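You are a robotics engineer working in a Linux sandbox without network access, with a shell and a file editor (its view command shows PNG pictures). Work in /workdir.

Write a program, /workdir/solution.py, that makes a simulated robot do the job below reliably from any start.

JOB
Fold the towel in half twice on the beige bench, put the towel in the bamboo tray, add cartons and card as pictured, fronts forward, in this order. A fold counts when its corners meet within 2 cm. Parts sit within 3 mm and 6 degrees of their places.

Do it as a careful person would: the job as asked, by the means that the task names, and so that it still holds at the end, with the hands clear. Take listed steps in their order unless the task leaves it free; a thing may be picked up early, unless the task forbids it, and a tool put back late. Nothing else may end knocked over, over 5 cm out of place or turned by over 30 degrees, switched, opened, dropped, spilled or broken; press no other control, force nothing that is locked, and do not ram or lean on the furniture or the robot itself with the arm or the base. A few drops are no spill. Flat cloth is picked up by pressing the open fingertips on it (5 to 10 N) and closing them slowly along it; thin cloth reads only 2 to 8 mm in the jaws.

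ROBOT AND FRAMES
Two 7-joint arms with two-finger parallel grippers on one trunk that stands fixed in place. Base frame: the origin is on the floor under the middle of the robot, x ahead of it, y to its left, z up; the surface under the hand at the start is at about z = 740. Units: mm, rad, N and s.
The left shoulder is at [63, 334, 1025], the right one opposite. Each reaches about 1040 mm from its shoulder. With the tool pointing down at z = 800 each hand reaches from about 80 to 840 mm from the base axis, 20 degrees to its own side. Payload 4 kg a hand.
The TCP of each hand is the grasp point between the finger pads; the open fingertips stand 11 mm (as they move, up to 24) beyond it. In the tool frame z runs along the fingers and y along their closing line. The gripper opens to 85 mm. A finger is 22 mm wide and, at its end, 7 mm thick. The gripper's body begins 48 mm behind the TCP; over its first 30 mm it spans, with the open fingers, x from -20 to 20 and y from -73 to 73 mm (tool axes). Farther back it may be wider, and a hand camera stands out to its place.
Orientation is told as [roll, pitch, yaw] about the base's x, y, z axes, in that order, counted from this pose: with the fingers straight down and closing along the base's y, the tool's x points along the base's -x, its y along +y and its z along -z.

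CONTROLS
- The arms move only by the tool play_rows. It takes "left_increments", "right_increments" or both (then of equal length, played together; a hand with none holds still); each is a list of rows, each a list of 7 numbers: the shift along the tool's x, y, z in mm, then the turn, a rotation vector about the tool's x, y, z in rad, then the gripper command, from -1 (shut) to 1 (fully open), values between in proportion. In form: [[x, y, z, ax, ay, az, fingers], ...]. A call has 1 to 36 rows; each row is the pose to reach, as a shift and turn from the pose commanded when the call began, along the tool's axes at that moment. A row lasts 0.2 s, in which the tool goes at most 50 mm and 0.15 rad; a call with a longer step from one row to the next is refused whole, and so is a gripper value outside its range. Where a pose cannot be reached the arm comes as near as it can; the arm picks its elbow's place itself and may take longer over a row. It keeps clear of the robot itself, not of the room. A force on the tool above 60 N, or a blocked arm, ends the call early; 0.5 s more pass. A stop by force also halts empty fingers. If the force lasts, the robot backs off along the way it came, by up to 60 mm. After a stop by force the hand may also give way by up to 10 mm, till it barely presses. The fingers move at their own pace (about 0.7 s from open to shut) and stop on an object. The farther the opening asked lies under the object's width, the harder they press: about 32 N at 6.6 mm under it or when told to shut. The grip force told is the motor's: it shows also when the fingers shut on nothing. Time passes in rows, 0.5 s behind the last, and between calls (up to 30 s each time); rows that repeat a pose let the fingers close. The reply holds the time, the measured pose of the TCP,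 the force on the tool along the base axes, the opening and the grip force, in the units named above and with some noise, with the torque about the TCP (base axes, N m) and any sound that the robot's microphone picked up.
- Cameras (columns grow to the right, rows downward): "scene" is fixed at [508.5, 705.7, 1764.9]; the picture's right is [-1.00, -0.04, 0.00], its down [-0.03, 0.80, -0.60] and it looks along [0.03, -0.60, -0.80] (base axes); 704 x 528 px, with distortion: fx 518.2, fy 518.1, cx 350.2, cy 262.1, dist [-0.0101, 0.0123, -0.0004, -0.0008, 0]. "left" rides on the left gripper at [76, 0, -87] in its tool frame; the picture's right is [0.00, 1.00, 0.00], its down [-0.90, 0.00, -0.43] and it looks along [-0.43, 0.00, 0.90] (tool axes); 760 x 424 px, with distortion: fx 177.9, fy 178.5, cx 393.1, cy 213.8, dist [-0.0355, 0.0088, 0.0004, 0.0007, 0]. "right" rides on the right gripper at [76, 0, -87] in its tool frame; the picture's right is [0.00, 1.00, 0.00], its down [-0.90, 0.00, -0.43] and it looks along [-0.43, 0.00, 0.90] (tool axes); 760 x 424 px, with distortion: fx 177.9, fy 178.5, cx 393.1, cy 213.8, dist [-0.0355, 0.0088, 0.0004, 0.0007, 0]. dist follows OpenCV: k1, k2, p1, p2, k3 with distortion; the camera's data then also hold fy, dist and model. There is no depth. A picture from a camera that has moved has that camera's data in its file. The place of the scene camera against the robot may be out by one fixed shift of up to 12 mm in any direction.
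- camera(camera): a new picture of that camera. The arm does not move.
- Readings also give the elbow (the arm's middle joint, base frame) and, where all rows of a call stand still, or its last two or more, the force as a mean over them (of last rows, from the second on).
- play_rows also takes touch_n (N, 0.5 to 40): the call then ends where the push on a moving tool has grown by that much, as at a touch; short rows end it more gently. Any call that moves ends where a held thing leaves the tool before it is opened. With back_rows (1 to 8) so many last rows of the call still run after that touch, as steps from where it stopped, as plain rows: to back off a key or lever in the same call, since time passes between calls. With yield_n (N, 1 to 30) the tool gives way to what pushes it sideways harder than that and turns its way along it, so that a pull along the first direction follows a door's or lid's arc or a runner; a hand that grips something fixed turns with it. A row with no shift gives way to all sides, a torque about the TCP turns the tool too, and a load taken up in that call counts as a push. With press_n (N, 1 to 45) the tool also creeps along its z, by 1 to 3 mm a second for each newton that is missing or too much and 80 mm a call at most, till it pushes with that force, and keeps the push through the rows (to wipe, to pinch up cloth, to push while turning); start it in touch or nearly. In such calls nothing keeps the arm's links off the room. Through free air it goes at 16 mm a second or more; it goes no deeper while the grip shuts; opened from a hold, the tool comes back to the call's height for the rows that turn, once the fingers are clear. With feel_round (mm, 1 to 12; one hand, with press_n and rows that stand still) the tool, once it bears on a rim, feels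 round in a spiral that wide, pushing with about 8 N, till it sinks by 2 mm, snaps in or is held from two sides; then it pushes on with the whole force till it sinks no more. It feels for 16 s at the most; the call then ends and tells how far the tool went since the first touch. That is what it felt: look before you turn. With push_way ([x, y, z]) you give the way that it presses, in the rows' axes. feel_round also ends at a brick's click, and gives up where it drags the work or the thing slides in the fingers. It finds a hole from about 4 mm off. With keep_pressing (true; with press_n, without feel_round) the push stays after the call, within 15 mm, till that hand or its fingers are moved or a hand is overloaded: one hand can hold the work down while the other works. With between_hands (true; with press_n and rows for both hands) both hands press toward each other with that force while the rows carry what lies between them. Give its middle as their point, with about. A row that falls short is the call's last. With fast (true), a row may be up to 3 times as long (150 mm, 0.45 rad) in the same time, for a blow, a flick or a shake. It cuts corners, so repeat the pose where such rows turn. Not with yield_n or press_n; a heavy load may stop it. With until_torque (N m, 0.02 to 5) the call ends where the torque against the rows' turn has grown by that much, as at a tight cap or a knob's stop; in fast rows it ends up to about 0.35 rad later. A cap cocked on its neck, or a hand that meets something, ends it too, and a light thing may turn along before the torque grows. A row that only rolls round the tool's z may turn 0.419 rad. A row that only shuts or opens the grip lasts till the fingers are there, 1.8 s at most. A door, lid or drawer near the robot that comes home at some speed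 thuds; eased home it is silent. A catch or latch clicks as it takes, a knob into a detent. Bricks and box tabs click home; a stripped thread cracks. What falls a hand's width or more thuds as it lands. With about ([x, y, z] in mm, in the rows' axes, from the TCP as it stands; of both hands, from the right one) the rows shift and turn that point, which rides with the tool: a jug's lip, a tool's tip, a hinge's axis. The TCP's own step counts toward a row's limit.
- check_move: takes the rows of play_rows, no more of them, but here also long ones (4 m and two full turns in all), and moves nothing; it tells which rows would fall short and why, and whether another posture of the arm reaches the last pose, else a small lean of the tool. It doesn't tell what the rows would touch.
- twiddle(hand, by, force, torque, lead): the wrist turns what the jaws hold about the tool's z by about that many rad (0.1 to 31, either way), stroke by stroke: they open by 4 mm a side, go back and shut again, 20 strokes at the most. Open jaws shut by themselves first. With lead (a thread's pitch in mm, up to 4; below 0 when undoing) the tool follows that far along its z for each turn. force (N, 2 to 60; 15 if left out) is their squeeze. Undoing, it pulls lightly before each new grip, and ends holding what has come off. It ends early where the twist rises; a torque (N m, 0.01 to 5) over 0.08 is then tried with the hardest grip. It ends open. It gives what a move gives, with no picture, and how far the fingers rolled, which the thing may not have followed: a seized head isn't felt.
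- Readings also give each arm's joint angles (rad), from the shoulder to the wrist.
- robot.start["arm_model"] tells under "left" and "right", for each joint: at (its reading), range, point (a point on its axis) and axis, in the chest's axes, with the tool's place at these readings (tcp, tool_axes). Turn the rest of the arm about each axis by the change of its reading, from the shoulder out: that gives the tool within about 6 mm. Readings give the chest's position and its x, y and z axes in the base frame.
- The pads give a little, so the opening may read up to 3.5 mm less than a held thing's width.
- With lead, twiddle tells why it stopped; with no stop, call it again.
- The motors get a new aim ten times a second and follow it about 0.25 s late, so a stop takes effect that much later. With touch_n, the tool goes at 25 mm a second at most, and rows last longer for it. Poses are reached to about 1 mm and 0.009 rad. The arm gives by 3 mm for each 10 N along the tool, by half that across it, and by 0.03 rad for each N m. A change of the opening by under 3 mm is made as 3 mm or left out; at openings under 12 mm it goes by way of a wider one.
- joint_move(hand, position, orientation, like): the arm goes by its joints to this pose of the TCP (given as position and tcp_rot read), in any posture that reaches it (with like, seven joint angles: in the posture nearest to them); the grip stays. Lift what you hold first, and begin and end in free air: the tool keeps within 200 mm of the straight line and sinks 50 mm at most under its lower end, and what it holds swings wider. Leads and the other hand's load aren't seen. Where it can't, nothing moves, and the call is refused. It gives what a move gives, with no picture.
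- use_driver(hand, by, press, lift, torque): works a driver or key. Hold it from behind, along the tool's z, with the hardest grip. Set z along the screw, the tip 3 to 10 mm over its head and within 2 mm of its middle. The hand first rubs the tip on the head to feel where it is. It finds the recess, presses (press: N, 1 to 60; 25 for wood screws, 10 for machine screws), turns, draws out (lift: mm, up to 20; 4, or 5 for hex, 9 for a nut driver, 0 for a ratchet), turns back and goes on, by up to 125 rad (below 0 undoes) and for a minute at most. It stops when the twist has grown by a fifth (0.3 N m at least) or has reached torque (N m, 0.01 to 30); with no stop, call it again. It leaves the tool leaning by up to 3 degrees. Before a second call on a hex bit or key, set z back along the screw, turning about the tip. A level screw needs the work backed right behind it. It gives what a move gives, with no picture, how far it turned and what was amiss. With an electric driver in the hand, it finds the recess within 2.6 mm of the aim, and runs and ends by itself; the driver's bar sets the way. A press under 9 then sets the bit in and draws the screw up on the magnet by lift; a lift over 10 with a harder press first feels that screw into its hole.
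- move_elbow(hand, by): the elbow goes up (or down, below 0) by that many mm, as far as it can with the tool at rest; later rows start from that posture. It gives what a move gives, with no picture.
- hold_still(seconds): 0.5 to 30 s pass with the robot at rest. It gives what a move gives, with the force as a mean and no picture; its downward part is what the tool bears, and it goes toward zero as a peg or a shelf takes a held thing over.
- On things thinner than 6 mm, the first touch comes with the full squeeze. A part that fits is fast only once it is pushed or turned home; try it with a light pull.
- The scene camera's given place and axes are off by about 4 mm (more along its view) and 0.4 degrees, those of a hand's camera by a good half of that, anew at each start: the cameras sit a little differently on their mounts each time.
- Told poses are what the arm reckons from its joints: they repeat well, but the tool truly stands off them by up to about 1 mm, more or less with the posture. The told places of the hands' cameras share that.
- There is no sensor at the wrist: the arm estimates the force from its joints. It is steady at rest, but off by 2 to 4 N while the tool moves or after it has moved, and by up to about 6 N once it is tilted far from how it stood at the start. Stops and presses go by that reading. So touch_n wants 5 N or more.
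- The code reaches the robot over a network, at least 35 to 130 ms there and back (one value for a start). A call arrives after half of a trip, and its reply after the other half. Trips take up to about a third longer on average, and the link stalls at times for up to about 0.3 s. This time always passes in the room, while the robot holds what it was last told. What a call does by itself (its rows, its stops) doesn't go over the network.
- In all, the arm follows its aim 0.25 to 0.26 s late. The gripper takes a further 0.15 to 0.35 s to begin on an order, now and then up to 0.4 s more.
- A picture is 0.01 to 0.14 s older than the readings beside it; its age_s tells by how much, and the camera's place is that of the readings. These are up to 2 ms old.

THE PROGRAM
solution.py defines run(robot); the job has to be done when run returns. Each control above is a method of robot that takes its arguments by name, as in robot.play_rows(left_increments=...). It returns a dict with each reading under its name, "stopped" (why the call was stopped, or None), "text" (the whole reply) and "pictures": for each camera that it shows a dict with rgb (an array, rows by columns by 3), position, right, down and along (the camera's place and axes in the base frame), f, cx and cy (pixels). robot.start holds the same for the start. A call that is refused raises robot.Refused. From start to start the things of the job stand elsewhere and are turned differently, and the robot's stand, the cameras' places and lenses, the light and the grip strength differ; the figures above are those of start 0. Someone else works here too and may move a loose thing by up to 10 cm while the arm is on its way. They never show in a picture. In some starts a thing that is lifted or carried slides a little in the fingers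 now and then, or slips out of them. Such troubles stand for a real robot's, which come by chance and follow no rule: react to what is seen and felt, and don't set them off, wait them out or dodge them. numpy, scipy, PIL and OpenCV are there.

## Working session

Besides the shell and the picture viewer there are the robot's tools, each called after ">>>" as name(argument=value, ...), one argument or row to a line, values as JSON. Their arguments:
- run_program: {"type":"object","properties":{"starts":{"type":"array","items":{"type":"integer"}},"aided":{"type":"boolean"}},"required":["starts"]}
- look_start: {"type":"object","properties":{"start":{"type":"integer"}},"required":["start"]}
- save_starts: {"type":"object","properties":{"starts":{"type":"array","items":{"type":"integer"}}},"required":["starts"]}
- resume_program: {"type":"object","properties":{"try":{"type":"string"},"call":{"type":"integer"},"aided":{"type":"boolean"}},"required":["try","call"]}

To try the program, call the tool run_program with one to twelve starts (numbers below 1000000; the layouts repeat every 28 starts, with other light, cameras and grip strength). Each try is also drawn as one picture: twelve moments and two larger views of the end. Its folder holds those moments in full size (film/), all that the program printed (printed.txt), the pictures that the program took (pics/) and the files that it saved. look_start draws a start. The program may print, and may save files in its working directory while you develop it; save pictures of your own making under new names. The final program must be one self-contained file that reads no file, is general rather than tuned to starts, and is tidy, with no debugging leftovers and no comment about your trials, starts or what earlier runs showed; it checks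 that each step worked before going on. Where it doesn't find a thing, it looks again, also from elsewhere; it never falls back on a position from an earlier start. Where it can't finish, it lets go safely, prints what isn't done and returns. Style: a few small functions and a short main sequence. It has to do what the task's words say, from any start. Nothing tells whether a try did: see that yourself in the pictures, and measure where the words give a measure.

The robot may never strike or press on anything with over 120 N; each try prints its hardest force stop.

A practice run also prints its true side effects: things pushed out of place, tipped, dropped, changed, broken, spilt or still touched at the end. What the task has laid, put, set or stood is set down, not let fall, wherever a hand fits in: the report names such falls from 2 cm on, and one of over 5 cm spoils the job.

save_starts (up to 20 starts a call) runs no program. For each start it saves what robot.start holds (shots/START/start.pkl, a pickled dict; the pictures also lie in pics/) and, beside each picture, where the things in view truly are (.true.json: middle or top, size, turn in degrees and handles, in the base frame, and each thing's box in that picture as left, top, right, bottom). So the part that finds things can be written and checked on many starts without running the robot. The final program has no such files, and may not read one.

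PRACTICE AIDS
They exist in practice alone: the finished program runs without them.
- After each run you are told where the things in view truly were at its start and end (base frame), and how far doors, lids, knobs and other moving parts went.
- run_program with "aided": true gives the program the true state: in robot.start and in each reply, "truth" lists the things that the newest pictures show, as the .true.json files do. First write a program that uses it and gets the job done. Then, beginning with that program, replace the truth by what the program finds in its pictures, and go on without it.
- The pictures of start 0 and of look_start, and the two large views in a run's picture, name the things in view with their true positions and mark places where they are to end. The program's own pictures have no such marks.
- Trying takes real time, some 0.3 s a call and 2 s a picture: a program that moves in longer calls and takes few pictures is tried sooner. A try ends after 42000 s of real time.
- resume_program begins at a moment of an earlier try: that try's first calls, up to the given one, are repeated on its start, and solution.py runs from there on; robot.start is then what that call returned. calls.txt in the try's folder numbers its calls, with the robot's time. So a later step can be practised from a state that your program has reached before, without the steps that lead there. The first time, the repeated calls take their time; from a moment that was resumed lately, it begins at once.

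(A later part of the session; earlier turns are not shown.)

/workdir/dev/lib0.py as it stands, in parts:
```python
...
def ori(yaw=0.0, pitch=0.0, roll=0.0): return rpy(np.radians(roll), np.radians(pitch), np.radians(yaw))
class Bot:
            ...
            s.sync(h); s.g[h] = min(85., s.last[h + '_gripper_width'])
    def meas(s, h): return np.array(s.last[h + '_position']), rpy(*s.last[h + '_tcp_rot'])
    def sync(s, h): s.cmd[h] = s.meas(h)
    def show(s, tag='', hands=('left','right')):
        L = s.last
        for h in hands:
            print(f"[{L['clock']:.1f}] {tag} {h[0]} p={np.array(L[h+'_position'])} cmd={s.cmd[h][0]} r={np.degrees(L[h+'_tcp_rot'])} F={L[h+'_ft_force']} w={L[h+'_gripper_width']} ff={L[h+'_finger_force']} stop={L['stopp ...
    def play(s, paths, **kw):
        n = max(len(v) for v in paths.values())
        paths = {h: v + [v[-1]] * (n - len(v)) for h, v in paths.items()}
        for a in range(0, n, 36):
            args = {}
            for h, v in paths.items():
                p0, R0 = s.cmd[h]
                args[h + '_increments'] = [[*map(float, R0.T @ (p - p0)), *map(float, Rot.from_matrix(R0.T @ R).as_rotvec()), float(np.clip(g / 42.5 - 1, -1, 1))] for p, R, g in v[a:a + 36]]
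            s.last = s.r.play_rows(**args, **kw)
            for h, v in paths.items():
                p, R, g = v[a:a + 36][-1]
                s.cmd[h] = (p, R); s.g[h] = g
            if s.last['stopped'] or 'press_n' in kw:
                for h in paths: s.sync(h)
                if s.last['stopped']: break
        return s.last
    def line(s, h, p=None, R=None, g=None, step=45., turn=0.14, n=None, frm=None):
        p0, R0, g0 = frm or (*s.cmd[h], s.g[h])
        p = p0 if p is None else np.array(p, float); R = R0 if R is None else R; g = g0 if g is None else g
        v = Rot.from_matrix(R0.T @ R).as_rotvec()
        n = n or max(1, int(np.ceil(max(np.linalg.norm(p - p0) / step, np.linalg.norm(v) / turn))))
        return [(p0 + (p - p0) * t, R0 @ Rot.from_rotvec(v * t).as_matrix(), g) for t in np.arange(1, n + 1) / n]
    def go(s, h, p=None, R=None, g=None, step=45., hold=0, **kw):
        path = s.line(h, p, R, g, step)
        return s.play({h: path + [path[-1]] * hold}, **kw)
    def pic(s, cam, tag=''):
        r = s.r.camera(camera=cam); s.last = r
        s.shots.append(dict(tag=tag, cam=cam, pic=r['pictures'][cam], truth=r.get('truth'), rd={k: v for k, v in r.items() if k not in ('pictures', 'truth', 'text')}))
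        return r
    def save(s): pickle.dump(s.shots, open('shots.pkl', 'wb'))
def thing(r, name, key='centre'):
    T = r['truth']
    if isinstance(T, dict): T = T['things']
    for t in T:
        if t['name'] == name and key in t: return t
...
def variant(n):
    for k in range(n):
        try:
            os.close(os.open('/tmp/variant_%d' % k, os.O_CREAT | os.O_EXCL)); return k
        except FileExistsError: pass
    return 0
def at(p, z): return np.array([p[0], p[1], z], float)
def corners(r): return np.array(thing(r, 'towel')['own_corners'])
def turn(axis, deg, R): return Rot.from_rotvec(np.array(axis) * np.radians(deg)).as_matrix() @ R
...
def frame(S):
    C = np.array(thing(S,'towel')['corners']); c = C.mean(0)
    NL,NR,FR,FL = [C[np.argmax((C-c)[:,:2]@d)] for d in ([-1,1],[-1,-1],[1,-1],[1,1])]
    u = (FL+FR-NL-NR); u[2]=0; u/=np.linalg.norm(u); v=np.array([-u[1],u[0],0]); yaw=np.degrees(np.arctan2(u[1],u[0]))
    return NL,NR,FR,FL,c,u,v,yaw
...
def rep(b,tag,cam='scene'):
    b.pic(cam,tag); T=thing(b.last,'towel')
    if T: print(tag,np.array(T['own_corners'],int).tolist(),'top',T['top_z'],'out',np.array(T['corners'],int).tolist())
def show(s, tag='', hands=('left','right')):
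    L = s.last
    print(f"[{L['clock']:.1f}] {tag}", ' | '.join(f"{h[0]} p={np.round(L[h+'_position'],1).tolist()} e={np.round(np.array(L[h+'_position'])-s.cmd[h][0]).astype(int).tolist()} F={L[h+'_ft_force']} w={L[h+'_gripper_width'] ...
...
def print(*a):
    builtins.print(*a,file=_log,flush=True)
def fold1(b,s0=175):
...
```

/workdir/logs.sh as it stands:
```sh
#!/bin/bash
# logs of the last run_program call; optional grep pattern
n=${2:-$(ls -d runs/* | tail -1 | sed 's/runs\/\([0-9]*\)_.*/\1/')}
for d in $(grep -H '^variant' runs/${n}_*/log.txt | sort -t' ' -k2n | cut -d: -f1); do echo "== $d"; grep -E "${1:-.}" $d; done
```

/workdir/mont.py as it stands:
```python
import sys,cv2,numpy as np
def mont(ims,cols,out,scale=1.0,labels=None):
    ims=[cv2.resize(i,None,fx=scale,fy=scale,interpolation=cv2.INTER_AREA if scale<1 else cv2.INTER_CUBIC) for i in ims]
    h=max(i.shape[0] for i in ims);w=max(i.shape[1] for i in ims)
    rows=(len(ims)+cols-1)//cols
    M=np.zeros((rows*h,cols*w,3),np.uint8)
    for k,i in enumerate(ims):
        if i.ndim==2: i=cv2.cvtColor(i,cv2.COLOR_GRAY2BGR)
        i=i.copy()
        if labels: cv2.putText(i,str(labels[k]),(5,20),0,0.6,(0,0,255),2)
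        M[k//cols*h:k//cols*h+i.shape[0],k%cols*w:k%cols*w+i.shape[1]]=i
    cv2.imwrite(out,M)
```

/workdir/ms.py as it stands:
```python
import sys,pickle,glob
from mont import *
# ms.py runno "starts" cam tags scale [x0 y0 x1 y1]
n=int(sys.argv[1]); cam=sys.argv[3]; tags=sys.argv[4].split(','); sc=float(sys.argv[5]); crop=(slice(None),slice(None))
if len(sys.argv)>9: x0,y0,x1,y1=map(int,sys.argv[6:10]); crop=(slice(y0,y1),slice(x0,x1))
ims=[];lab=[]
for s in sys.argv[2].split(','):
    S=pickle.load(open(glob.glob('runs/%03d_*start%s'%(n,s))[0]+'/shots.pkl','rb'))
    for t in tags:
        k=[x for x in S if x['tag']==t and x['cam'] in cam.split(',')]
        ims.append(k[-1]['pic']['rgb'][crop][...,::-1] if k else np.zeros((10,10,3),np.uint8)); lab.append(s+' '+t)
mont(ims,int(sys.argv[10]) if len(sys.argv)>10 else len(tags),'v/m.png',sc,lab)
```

View /workdir/v/m.png

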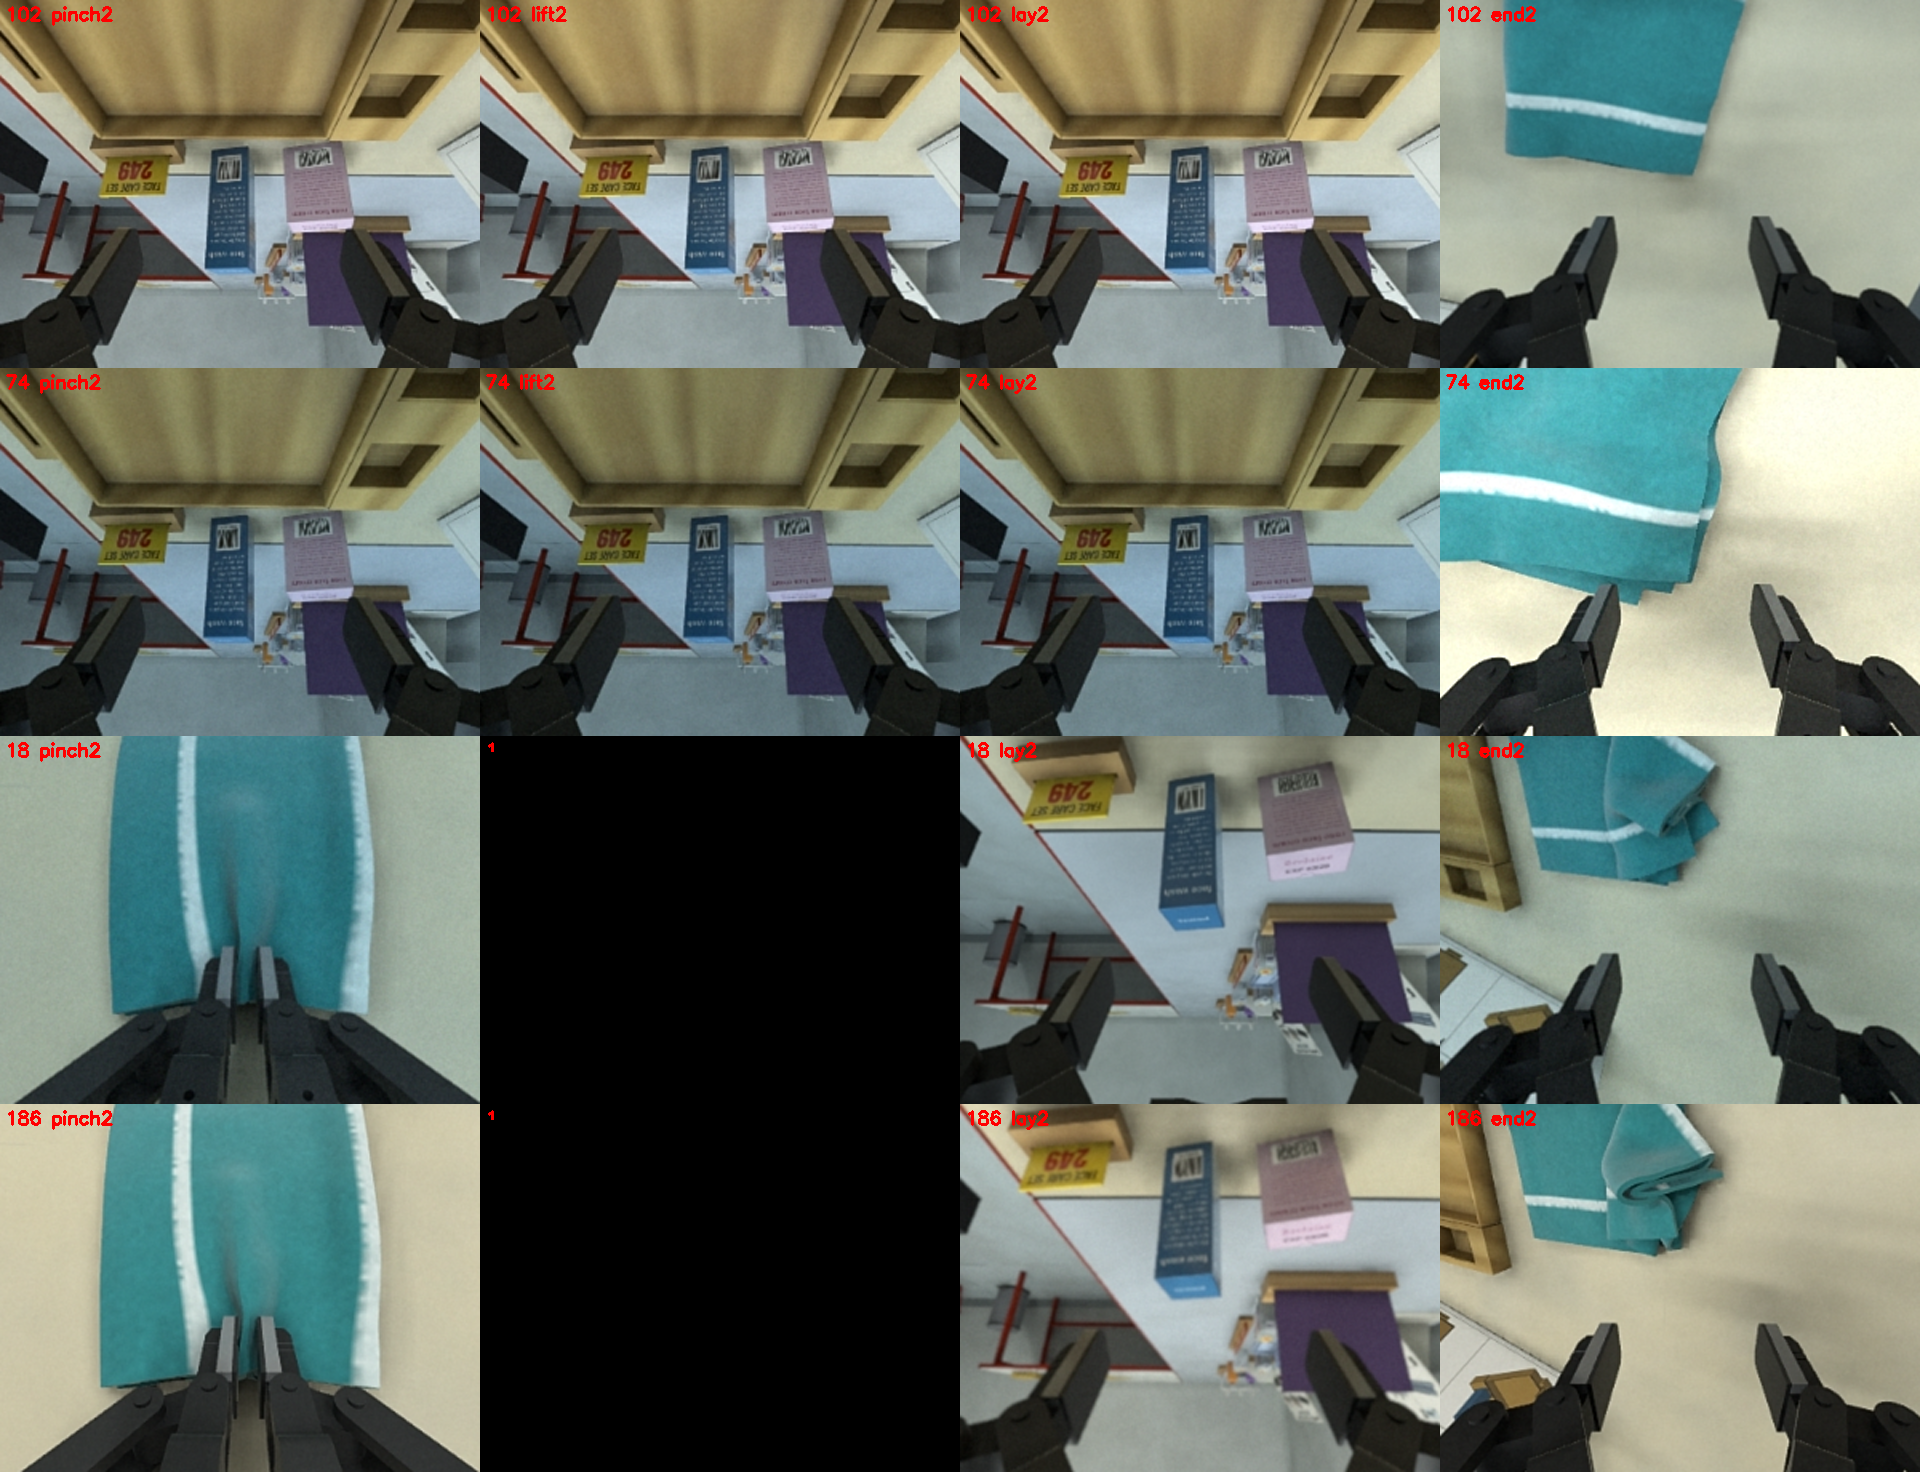

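```bash
cd /workdir; rm -f /tmp/variant_*
python3 - <<'E'
s=open('dev/lib0.py').read()
s=s.replace("r = s.r.camera(camera=cam); s.last = r","r = s.r.camera(camera=cam); s.last = {**s.last, **r}")
s=s.replace("rd={k: v for k, v in r.items()","rd={k: v for k, v in s.last.items()")
s=s.replace("            for h, v in paths.items():\n                p, R, g = v[a:a + 36][-1]","            extra=[l for l in s.last['text'].split('\\n') if not l.startswith(('left_','right_','chest','clock')) and 'joints allow' not in l]\n            if extra: print('NOTE',extra)\n            for h, v in paths.items():\n                p, R, g = v[a:a + 36][-1]")
open('dev/lib0.py','w').write(s)
E
cat > dev/e6.py <<'E'
def run(robot):
    t00=time.time()
    b = Bot(robot); S = robot.start; V=variant(8); 
    if abs(S['pictures']['scene']['position'][1]-pickle.load(open('/workdir/shots/18/start.pkl','rb'))['pictures']['scene']['position'][1])<1: print('this is 18')
    print('variant',V,time.ctime())
    fold1(b)
    NL,NR,FR,FL,c,u,v,yaw=frame(b.last)
    O=corners(b.last); far=[O[np.argsort(O[:,1])[k]].mean(0) for k in ([2,3],[0,1])]
    NL,NR,FL,FR=[at(p,743) for p in (NL,NR,far[0],far[1])]
    h='left'
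    W,F,al,be,off=[(40,8,45,35,0),(40,8,50,20,0),(40,8,55,0,0),(32,8,35,20,0),(40,8,45,25,25),(50,8,45,25,0)][V]
    R0=ori(yaw+90)
    def tcp(pc,R): return pc-R@[-11 if al else 0,0,23.5]
    e0=(NL+FL)/2+u*off; e1=(NR+FR)/2+u*off; L=np.linalg.norm(e1-e0)
    pc=at(e0-v*12,746); R=turn(u,-al,R0)
    b.play({'right':b.line('right',[330,-520,1000],ori(-90,0),85),h:b.line(h,tcp(at(pc,880),R),R,W)}); b.pic('left','fold1')
    b.go(h,tcp(at(pc,752),R)); pw=[float(a) for a in R.T@[0,0,-1]]
    b.play({h:b.line(h,n=6)},press_n=F,push_way=pw); b.show('press',[h])
    gs=list(np.linspace(W,14,int(np.ceil((W-14)/9))+1)[1:])+[0,0]
    b.play({h:[(*b.cmd[h],g) for g in gs]},press_n=F,push_way=pw); b.show('close',[h]); rep(b,'pinch2'); 
    Lp=L-24
    def arc(t):
        R=turn(u,-al+(al+be)*min(1,t/2.2),R0)
        return tcp(at(pc-v*Lp/2*(1-np.cos(t)),748+(Lp/2-15)*np.sin(t)),R),R,0
    b.play({h:[arc(t) for t in np.linspace(0.1,1.57,12)]}); rep(b,'arc')
    R=turn(u,be,R0); end=tcp(at(e1+v*(12+15),785),R)
    path=[arc(t) for t in np.linspace(1.7,2.5,7)]
    b.play({h:path+b.line(h,end,R,step=15,frm=path[-1])}); b.show('lay',[h]); rep(b,'lay2'); b.pic('left','lay2')
    b.play({h:b.line(h,g=50,n=1)}); rep(b,'open')
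    b.go(h,b.cmd[h][0]+[0,0,100]-v*50,step=30)
    rep(b,'end2'); T=thing(b.last,'towel'); c=np.array(T['centre'])
    b.go(h,at(c+u*60,870),ori(yaw),85)
    b.pic('left','end2')
    b.save(); print(time.time()-t00)
E
cat dev/lib0.py dev/e6.py > solution.py
```

```text
(no output)
```

>>> run_program(
  starts=[18,46,74,102,130,158],
  aided=true,
)

```text
start 18: the program ran to its end; ended at 47 s after 26 calls; force stops 0; side effects: none; picture: runs/010_start18/film.png
truly, at the start (base frame, mm): towel middle [516.0, 166.0, 743.0], its own corners [[350.0, 314.0, 745.0], [367.0, 0.0, 743.0], [684.0, 20.0, 743.0], [666.0, 332.0, 743.0]], 100% lying open; beige bench top [715.0, 70.0, 740.0], turned -90.0 degrees; bamboo tray top [473.0, -152.0, 745.0], turned -90.0 degrees; price card middle [388.0, -304.0, 776.0], turned -175.0 degrees; small cream carton middle [583.0, -331.0, 785.0], turned 16.0 degrees; large wash carton middle [489.0, -342.0, 807.0], turned 11.0 degrees; bamboo tray middle [494.0, -152.0, 755.0], turned -90.0 degrees; price card rest middle [388.0, -304.0, 751.0], turned -175.0 degrees; header card middle [715.0, -589.0, 841.0], turned 0.0 degrees; leaflet middle [869.0, -140.0, 873.0], turned -104.0 degrees; card rest middle [715.0, -610.0, 755.0], turned 0.0 degrees
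truly, at the end (base frame, mm): towel middle [505.0, 77.0, 755.0], its own corners [[568.0, -13.0, 763.0], [572.0, 9.0, 743.0], [578.0, 10.0, 749.0], [562.0, -30.0, 753.0]], 26% lying open; beige bench top [715.0, 70.0, 740.0], turned -90.0 degrees; bamboo tray top [473.0, -152.0, 745.0], turned -90.0 degrees; price card middle [388.0, -304.0, 776.0], turned -175.0 degrees; small cream carton middle [583.0, -331.0, 785.0], turned 16.0 degrees; large wash carton middle [489.0, -342.0, 807.0], turned 11.0 degrees; bamboo tray middle [494.0, -152.0, 755.0], turned -90.0 degrees; price card rest middle [388.0, -304.0, 751.0], turned -175.0 degrees; leaflet middle [869.0, -140.0, 873.0], turned -104.0 degrees; header card middle [715.0, -589.0, 841.0], turned 0.0 degrees; new bud box middle [630.0, -735.0, 778.0], turned -86.0 degrees

start 46: the program ran to its end; ended at 47 s after 26 calls; force stops 0; side effects: none; picture: runs/010_start46/film.png
truly, at the start (base frame, mm): towel middle [516.0, 166.0, 743.0], its own corners [[350.0, 314.0, 745.0], [367.0, 0.0, 743.0], [684.0, 20.0, 743.0], [665.0, 332.0, 743.0]], 100% lying open; beige bench top [715.0, 70.0, 740.0], turned -90.0 degrees; bamboo tray top [473.0, -152.0, 745.0], turned -90.0 degrees; price card middle [388.0, -304.0, 776.0], turned -175.0 degrees; small cream carton middle [583.0, -331.0, 785.0], turned 16.0 degrees; large wash carton middle [489.0, -341.0, 807.0], turned 11.0 degrees; price card rest middle [388.0, -304.0, 751.0], turned -175.0 degrees; bamboo tray middle [494.0, -152.0, 755.0], turned -90.0 degrees
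truly, at the end (base frame, mm): towel middle [500.0, 69.0, 754.0], its own corners [[569.0, -12.0, 759.0], [573.0, 10.0, 743.0], [581.0, 12.0, 750.0], [569.0, -27.0, 744.0]], 27% lying open; beige bench top [715.0, 70.0, 740.0], turned -90.0 degrees; bamboo tray top [473.0, -152.0, 745.0], turned -90.0 degrees; price card middle [388.0, -304.0, 776.0], turned -175.0 degrees; small cream carton middle [583.0, -331.0, 785.0], turned 16.0 degrees; large wash carton middle [489.0, -341.0, 807.0], turned 11.0 degrees; bamboo tray middle [494.0, -152.0, 755.0], turned -90.0 degrees; price card rest middle [388.0, -304.0, 751.0], turned -175.0 degrees; leaflet middle [869.0, -140.0, 873.0], turned -104.0 degrees; header card middle [715.0, -589.0, 841.0], turned 0.0 degrees; new bud box middle [630.0, -735.0, 778.0], turned -86.0 degrees

start 74: the program ran to its end; ended at 52 s after 26 calls; force stops 0; side effects: none; picture: runs/010_start74/film.png
truly, at the start (base frame, mm): towel middle [516.0, 166.0, 743.0], its own corners [[350.0, 314.0, 745.0], [367.0, 0.0, 743.0], [684.0, 20.0, 743.0], [665.0, 332.0, 743.0]], 100% lying open; beige bench top [715.0, 70.0, 740.0], turned -90.0 degrees; bamboo tray top [473.0, -152.0, 745.0], turned -90.0 degrees; price card middle [388.0, -304.0, 776.0], turned -175.0 degrees; small cream carton middle [583.0, -331.0, 785.0], turned 16.0 degrees; large wash carton middle [489.0, -341.0, 807.0], turned 11.0 degrees; price card rest middle [388.0, -304.0, 751.0], turned -175.0 degrees; bamboo tray middle [494.0, -152.0, 755.0], turned -90.0 degrees; header card middle [715.0, -589.0, 841.0], turned 0.0 degrees; card rest middle [715.0, -610.0, 755.0], turned 0.0 degrees; leaflet middle [869.0, -140.0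, 873.0], turned -104.0 degrees
truly, at the end (base frame, mm): towel middle [506.0, 95.0, 754.0], its own corners [[625.0, 178.0, 745.0], [573.0, 13.0, 743.0], [581.0, 14.0, 749.0], [539.0, 73.0, 764.0]], 33% lying open; beige bench top [715.0, 70.0, 740.0], turned -90.0 degrees; bamboo tray top [473.0, -152.0, 745.0], turned -90.0 degrees; price card middle [388.0, -304.0, 776.0], turned -175.0 degrees; small cream carton middle [583.0, -331.0, 785.0], turned 16.0 degrees; large wash carton middle [489.0, -341.0, 807.0], turned 11.0 degrees; bamboo tray middle [494.0, -152.0, 755.0], turned -90.0 degrees; price card rest middle [388.0, -304.0, 751.0], turned -175.0 degrees; leaflet middle [869.0, -140.0, 873.0], turned -104.0 degrees; header card middle [715.0, -589.0, 841.0], turned 0.0 degrees; new bud box middle [630.0, -735.0, 778.0], turned -86.0 degrees

start 102: the program ran to its end; ended at 51 s after 26 calls; force stops 0; side effects: none; picture: runs/010_start102/film.png
truly, at the start (base frame, mm): towel middle [516.0, 166.0, 743.0], its own corners [[350.0, 314.0, 745.0], [367.0, 0.0, 743.0], [684.0, 20.0, 743.0], [665.0, 332.0, 743.0]], 100% lying open; beige bench top [715.0, 70.0, 740.0], turned -90.0 degrees; bamboo tray top [473.0, -152.0, 745.0], turned -90.0 degrees; price card middle [388.0, -304.0, 776.0], turned -175.0 degrees; small cream carton middle [583.0, -331.0, 785.0], turned 16.0 degrees; large wash carton middle [489.0, -341.0, 807.0], turned 11.0 degrees; price card rest middle [388.0, -304.0, 751.0], turned -175.0 degrees; bamboo tray middle [494.0, -152.0, 755.0], turned -90.0 degrees; header card middle [715.0, -589.0, 841.0], turned 0.0 degrees
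truly, at the end (base frame, mm): towel middle [497.0, 70.0, 753.0], its own corners [[570.0, -10.0, 756.0], [572.0, 13.0, 743.0], [579.0, 15.0, 750.0], [569.0, -24.0, 744.0]], 29% lying open; beige bench top [715.0, 70.0, 740.0], turned -90.0 degrees; bamboo tray top [473.0, -152.0, 745.0], turned -90.0 degrees; price card middle [388.0, -304.0, 776.0], turned -175.0 degrees; small cream carton middle [583.0, -331.0, 785.0], turned 16.0 degrees; large wash carton middle [489.0, -341.0, 807.0], turned 11.0 degrees; bamboo tray middle [494.0, -152.0, 755.0], turned -90.0 degrees; price card rest middle [388.0, -304.0, 751.0], turned -175.0 degrees; leaflet middle [869.0, -140.0, 873.0], turned -104.0 degrees; header card middle [715.0, -589.0, 841.0], turned 0.0 degrees; new bud box middle [630.0, -735.0, 778.0], turned -86.0 degrees

start 130: the program ran to its end; ended at 44 s after 26 calls; force stops 0; side effects: none; picture: runs/010_start130/film.png
truly, at the start (base frame, mm): towel middle [516.0, 166.0, 743.0], its own corners [[350.0, 314.0, 745.0], [367.0, 0.0, 743.0], [684.0, 20.0, 743.0], [665.0, 332.0, 743.0]], 100% lying open; beige bench top [715.0, 70.0, 740.0], turned -90.0 degrees; bamboo tray top [473.0, -152.0, 745.0], turned -90.0 degrees; price card middle [388.0, -304.0, 776.0], turned -175.0 degrees; small cream carton middle [583.0, -331.0, 785.0], turned 16.0 degrees; large wash carton middle [489.0, -341.0, 807.0], turned 11.0 degrees; price card rest middle [388.0, -304.0, 751.0], turned -175.0 degrees; bamboo tray middle [494.0, -152.0, 755.0], turned -90.0 degrees
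truly, at the end (base frame, mm): towel middle [497.0, 74.0, 752.0], its own corners [[572.0, 0.0, 762.0], [574.0, 15.0, 743.0], [580.0, 16.0, 749.0], [568.0, -18.0, 745.0]], 28% lying open; beige bench top [715.0, 70.0, 740.0], turned -90.0 degrees; bamboo tray top [473.0, -152.0, 745.0], turned -90.0 degrees; price card middle [388.0, -304.0, 776.0], turned -175.0 degrees; small cream carton middle [583.0, -331.0, 785.0], turned 16.0 degrees; large wash carton middle [489.0, -341.0, 807.0], turned 11.0 degrees; bamboo tray middle [494.0, -152.0, 755.0], turned -90.0 degrees; price card rest middle [388.0, -304.0, 751.0], turned -175.0 degrees; leaflet middle [869.0, -140.0, 873.0], turned -104.0 degrees; header card middle [715.0, -589.0, 841.0], turned 0.0 degrees; new bud box middle [630.0, -735.0, 778.0], turned -86.0 degrees

start 158: the program ran to its end; ended at 47 s after 26 calls; force stops 0; side effects: none; picture: runs/010_start158/film.png
truly, at the start (base frame, mm): towel middle [516.0, 166.0, 743.0], its own corners [[350.0, 314.0, 745.0], [367.0, 0.0, 743.0], [684.0, 20.0, 743.0], [666.0, 332.0, 743.0]], 100% lying open; beige bench top [715.0, 70.0, 740.0], turned -90.0 degrees; bamboo tray top [473.0, -152.0, 745.0], turned -90.0 degrees; price card middle [388.0, -304.0, 776.0], turned -175.0 degrees; small cream carton middle [583.0, -331.0, 785.0], turned 16.0 degrees; large wash carton middle [489.0, -342.0, 807.0], turned 11.0 degrees; price card rest middle [388.0, -304.0, 751.0], turned -175.0 degrees; bamboo tray middle [494.0, -152.0, 755.0], turned -90.0 degrees; header card middle [715.0, -589.0, 841.0], turned 0.0 degrees; leaflet middle [869.0, -140.0, 873.0], turned -104.0 degrees
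truly, at the end (base frame, mm): towel middle [496.0, 69.0, 752.0], its own corners [[568.0, -11.0, 757.0], [575.0, 13.0, 743.0], [581.0, 15.0, 750.0], [567.0, -24.0, 744.0]], 28% lying open; beige bench top [715.0, 70.0, 740.0], turned -90.0 degrees; bamboo tray top [473.0, -152.0, 745.0], turned -90.0 degrees; price card middle [388.0, -304.0, 776.0], turned -175.0 degrees; small cream carton middle [583.0, -331.0, 785.0], turned 16.0 degrees; large wash carton middle [489.0, -342.0, 807.0], turned 11.0 degrees; bamboo tray middle [494.0, -152.0, 755.0], turned -90.0 degrees; price card rest middle [388.0, -304.0, 751.0], turned -175.0 degrees; leaflet middle [869.0, -140.0, 873.0], turned -104.0 degrees; header card middle [715.0, -589.0, 841.0], turned 0.0 degrees; new bud box middle [630.0, -735.0, 778.0], turned -86.0 degrees
```

```bash
cd /workdir; ./logs.sh 'variant|NOTE|lay|open|end2|this' | sed 's/ | r p.*//'; python3 ms.py 10 18,46,74,102,130,158 left end2 1.2 180 0 600 300 3; cp v/m.png v/m2.png;  python3 ms.py 10 18 scene pinch2,arc,lay2,open,end2 1.7 100 150 420 400 3
```

```text
== runs/010_start130/log.txt
variant 0 Sun Dec 27 22:02:15 2026
[37.6] lay l p=[499.8,9.3,794.6] e=[2,0,-3] F=[-0.9,3.0,1.0] w=6.8 ff=20.9 
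lay2 [[561, 36, 803], [574, 15, 743], [580, 16, 750], [561, 22, 797]] top 803.0 out [[416, 144, 753], [422, 6, 754], [580, 16, 750], [575, 150, 760]]
open [[574, 26, 787], [574, 15, 743], [580, 16, 749], [569, 2, 783]] top 794.0 out [[416, 144, 753], [422, 6, 754], [569, 2, 783], [575, 150, 760]]
end2 [[572, 0, 762], [574, 15, 743], [580, 16, 749], [568, -18, 745]] top 770.0 out [[416, 144, 753], [418, -13, 763], [568, -18, 745], [575, 150, 760]]
== runs/010_start158/log.txt
variant 1 Sun Dec 27 22:02:15 2026
[41.2] lay l p=[497.8,13.2,798.4] e=[-1,0,-5] F=[0.8,0.4,0.7] w=6.8 ff=29.3 
lay2 [[557, 50, 797], [575, 13, 743], [581, 15, 750], [559, 38, 799]] top 799.0 out [[416, 142, 755], [423, 4, 754], [581, 15, 750], [567, 150, 758]]
open [[571, 17, 789], [575, 13, 743], [581, 15, 750], [569, -1, 786]] top 800.0 out [[416, 143, 754], [423, 4, 754], [569, -1, 786], [568, 151, 758]]
end2 [[568, -11, 757], [575, 13, 743], [581, 15, 750], [567, -24, 744]] top 772.0 out [[416, 143, 754], [414, -18, 758], [567, -24, 744], [575, 143, 751]]
== runs/010_start102/log.txt
variant 2 Sun Dec 27 22:02:17 2026
[45.1] lay l p=[495.4,21.1,806.0] e=[0,0,-2] F=[-1.3,0.1,0.1] w=7.6 ff=12.6 
lay2 [[553, 70, 789], [572, 13, 743], [579, 15, 749], [558, 53, 794]] top 801.0 out [[416, 143, 758], [421, 6, 754], [579, 15, 749], [568, 152, 757]]
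open [[571, 28, 791], [572, 13, 743], [579, 15, 749], [571, 1, 785]] top 791.0 out [[416, 143, 758], [421, 6, 754], [571, 1, 785], [568, 152, 756]]
end2 [[570, -10, 756], [572, 13, 743], [579, 15, 750], [569, -24, 744]] top 770.0 out [[416, 143, 758], [417, -20, 758], [569, -24, 744], [568, 152, 757]]
== runs/010_start74/log.txt
variant 3 Sun Dec 27 22:02:17 2026
[45.5] lay l p=[497.8,12.1,799.2] e=[0,-1,-4] F=[0.2,-0.2,0.2] w=4.0 ff=30.0 
lay2 [[625, 179, 745], [573, 13, 743], [581, 14, 749], [537, 70, 771]] top 796.0 out [[417, 134, 760], [422, 3, 752], [581, 14, 749], [625, 179, 745]]
open [[625, 178, 745], [573, 13, 743], [581, 14, 749], [539, 74, 763]] top 805.0 out [[416, 137, 759], [422, 3, 752], [581, 14, 749], [625, 178, 745]]
end2 [[625, 178, 745], [573, 13, 743], [581, 14, 749], [539, 73, 764]] top 781.0 out [[422, 3, 752], [581, 14, 749], [625, 178, 745], [416, 137, 759]]
== runs/010_start18/log.txt
this is 18
variant 4 Sun Dec 27 22:02:18 2026
[40.5] lay l p=[522.9,12.4,798.1] e=[1,0,-4] F=[-1.5,0.5,-0.9] w=7.0 ff=24.8 
lay2 [[556, 59, 787], [572, 9, 743], [578, 11, 749], [559, 50, 788]] top 796.0 out [[418, 145, 752], [419, 5, 753], [578, 11, 749], [570, 148, 755]]
open [[576, 46, 785], [572, 9, 743], [578, 11, 749], [580, 31, 783]] top 805.0 out [[418, 146, 752], [419, 5, 753], [578, 11, 749], [570, 148, 755]]
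end2 [[568, -13, 763], [572, 9, 743], [578, 10, 749], [562, -30, 753]] top 782.0 out [[418, 146, 752], [419, 5, 753], [562, -30, 753], [570, 148, 755]]
== runs/010_start46/log.txt
variant 5 Sun Dec 27 22:02:18 2026
[40.3] lay l p=[498.5,10.9,795.8] e=[1,-1,-6] F=[-0.1,0.6,1.6] w=7.1 ff=30.1 
lay2 [[549, 73, 780], [573, 10, 743], [580, 12, 750], [553, 56, 789]] top 794.0 out [[417, 139, 756], [422, 2, 754], [580, 12, 750], [567, 149, 756]]
open [[570, 31, 793], [573, 10, 743], [581, 12, 749], [572, 13, 789]] top 802.0 out [[417, 140, 756], [422, 2, 754], [581, 12, 749], [567, 150, 755]]
end2 [[569, -12, 759], [573, 10, 743], [581, 12, 750], [569, -27, 744]] top 784.0 out [[417, 140, 756], [422, 2, 754], [569, -27, 744], [568, 150, 754]]
```

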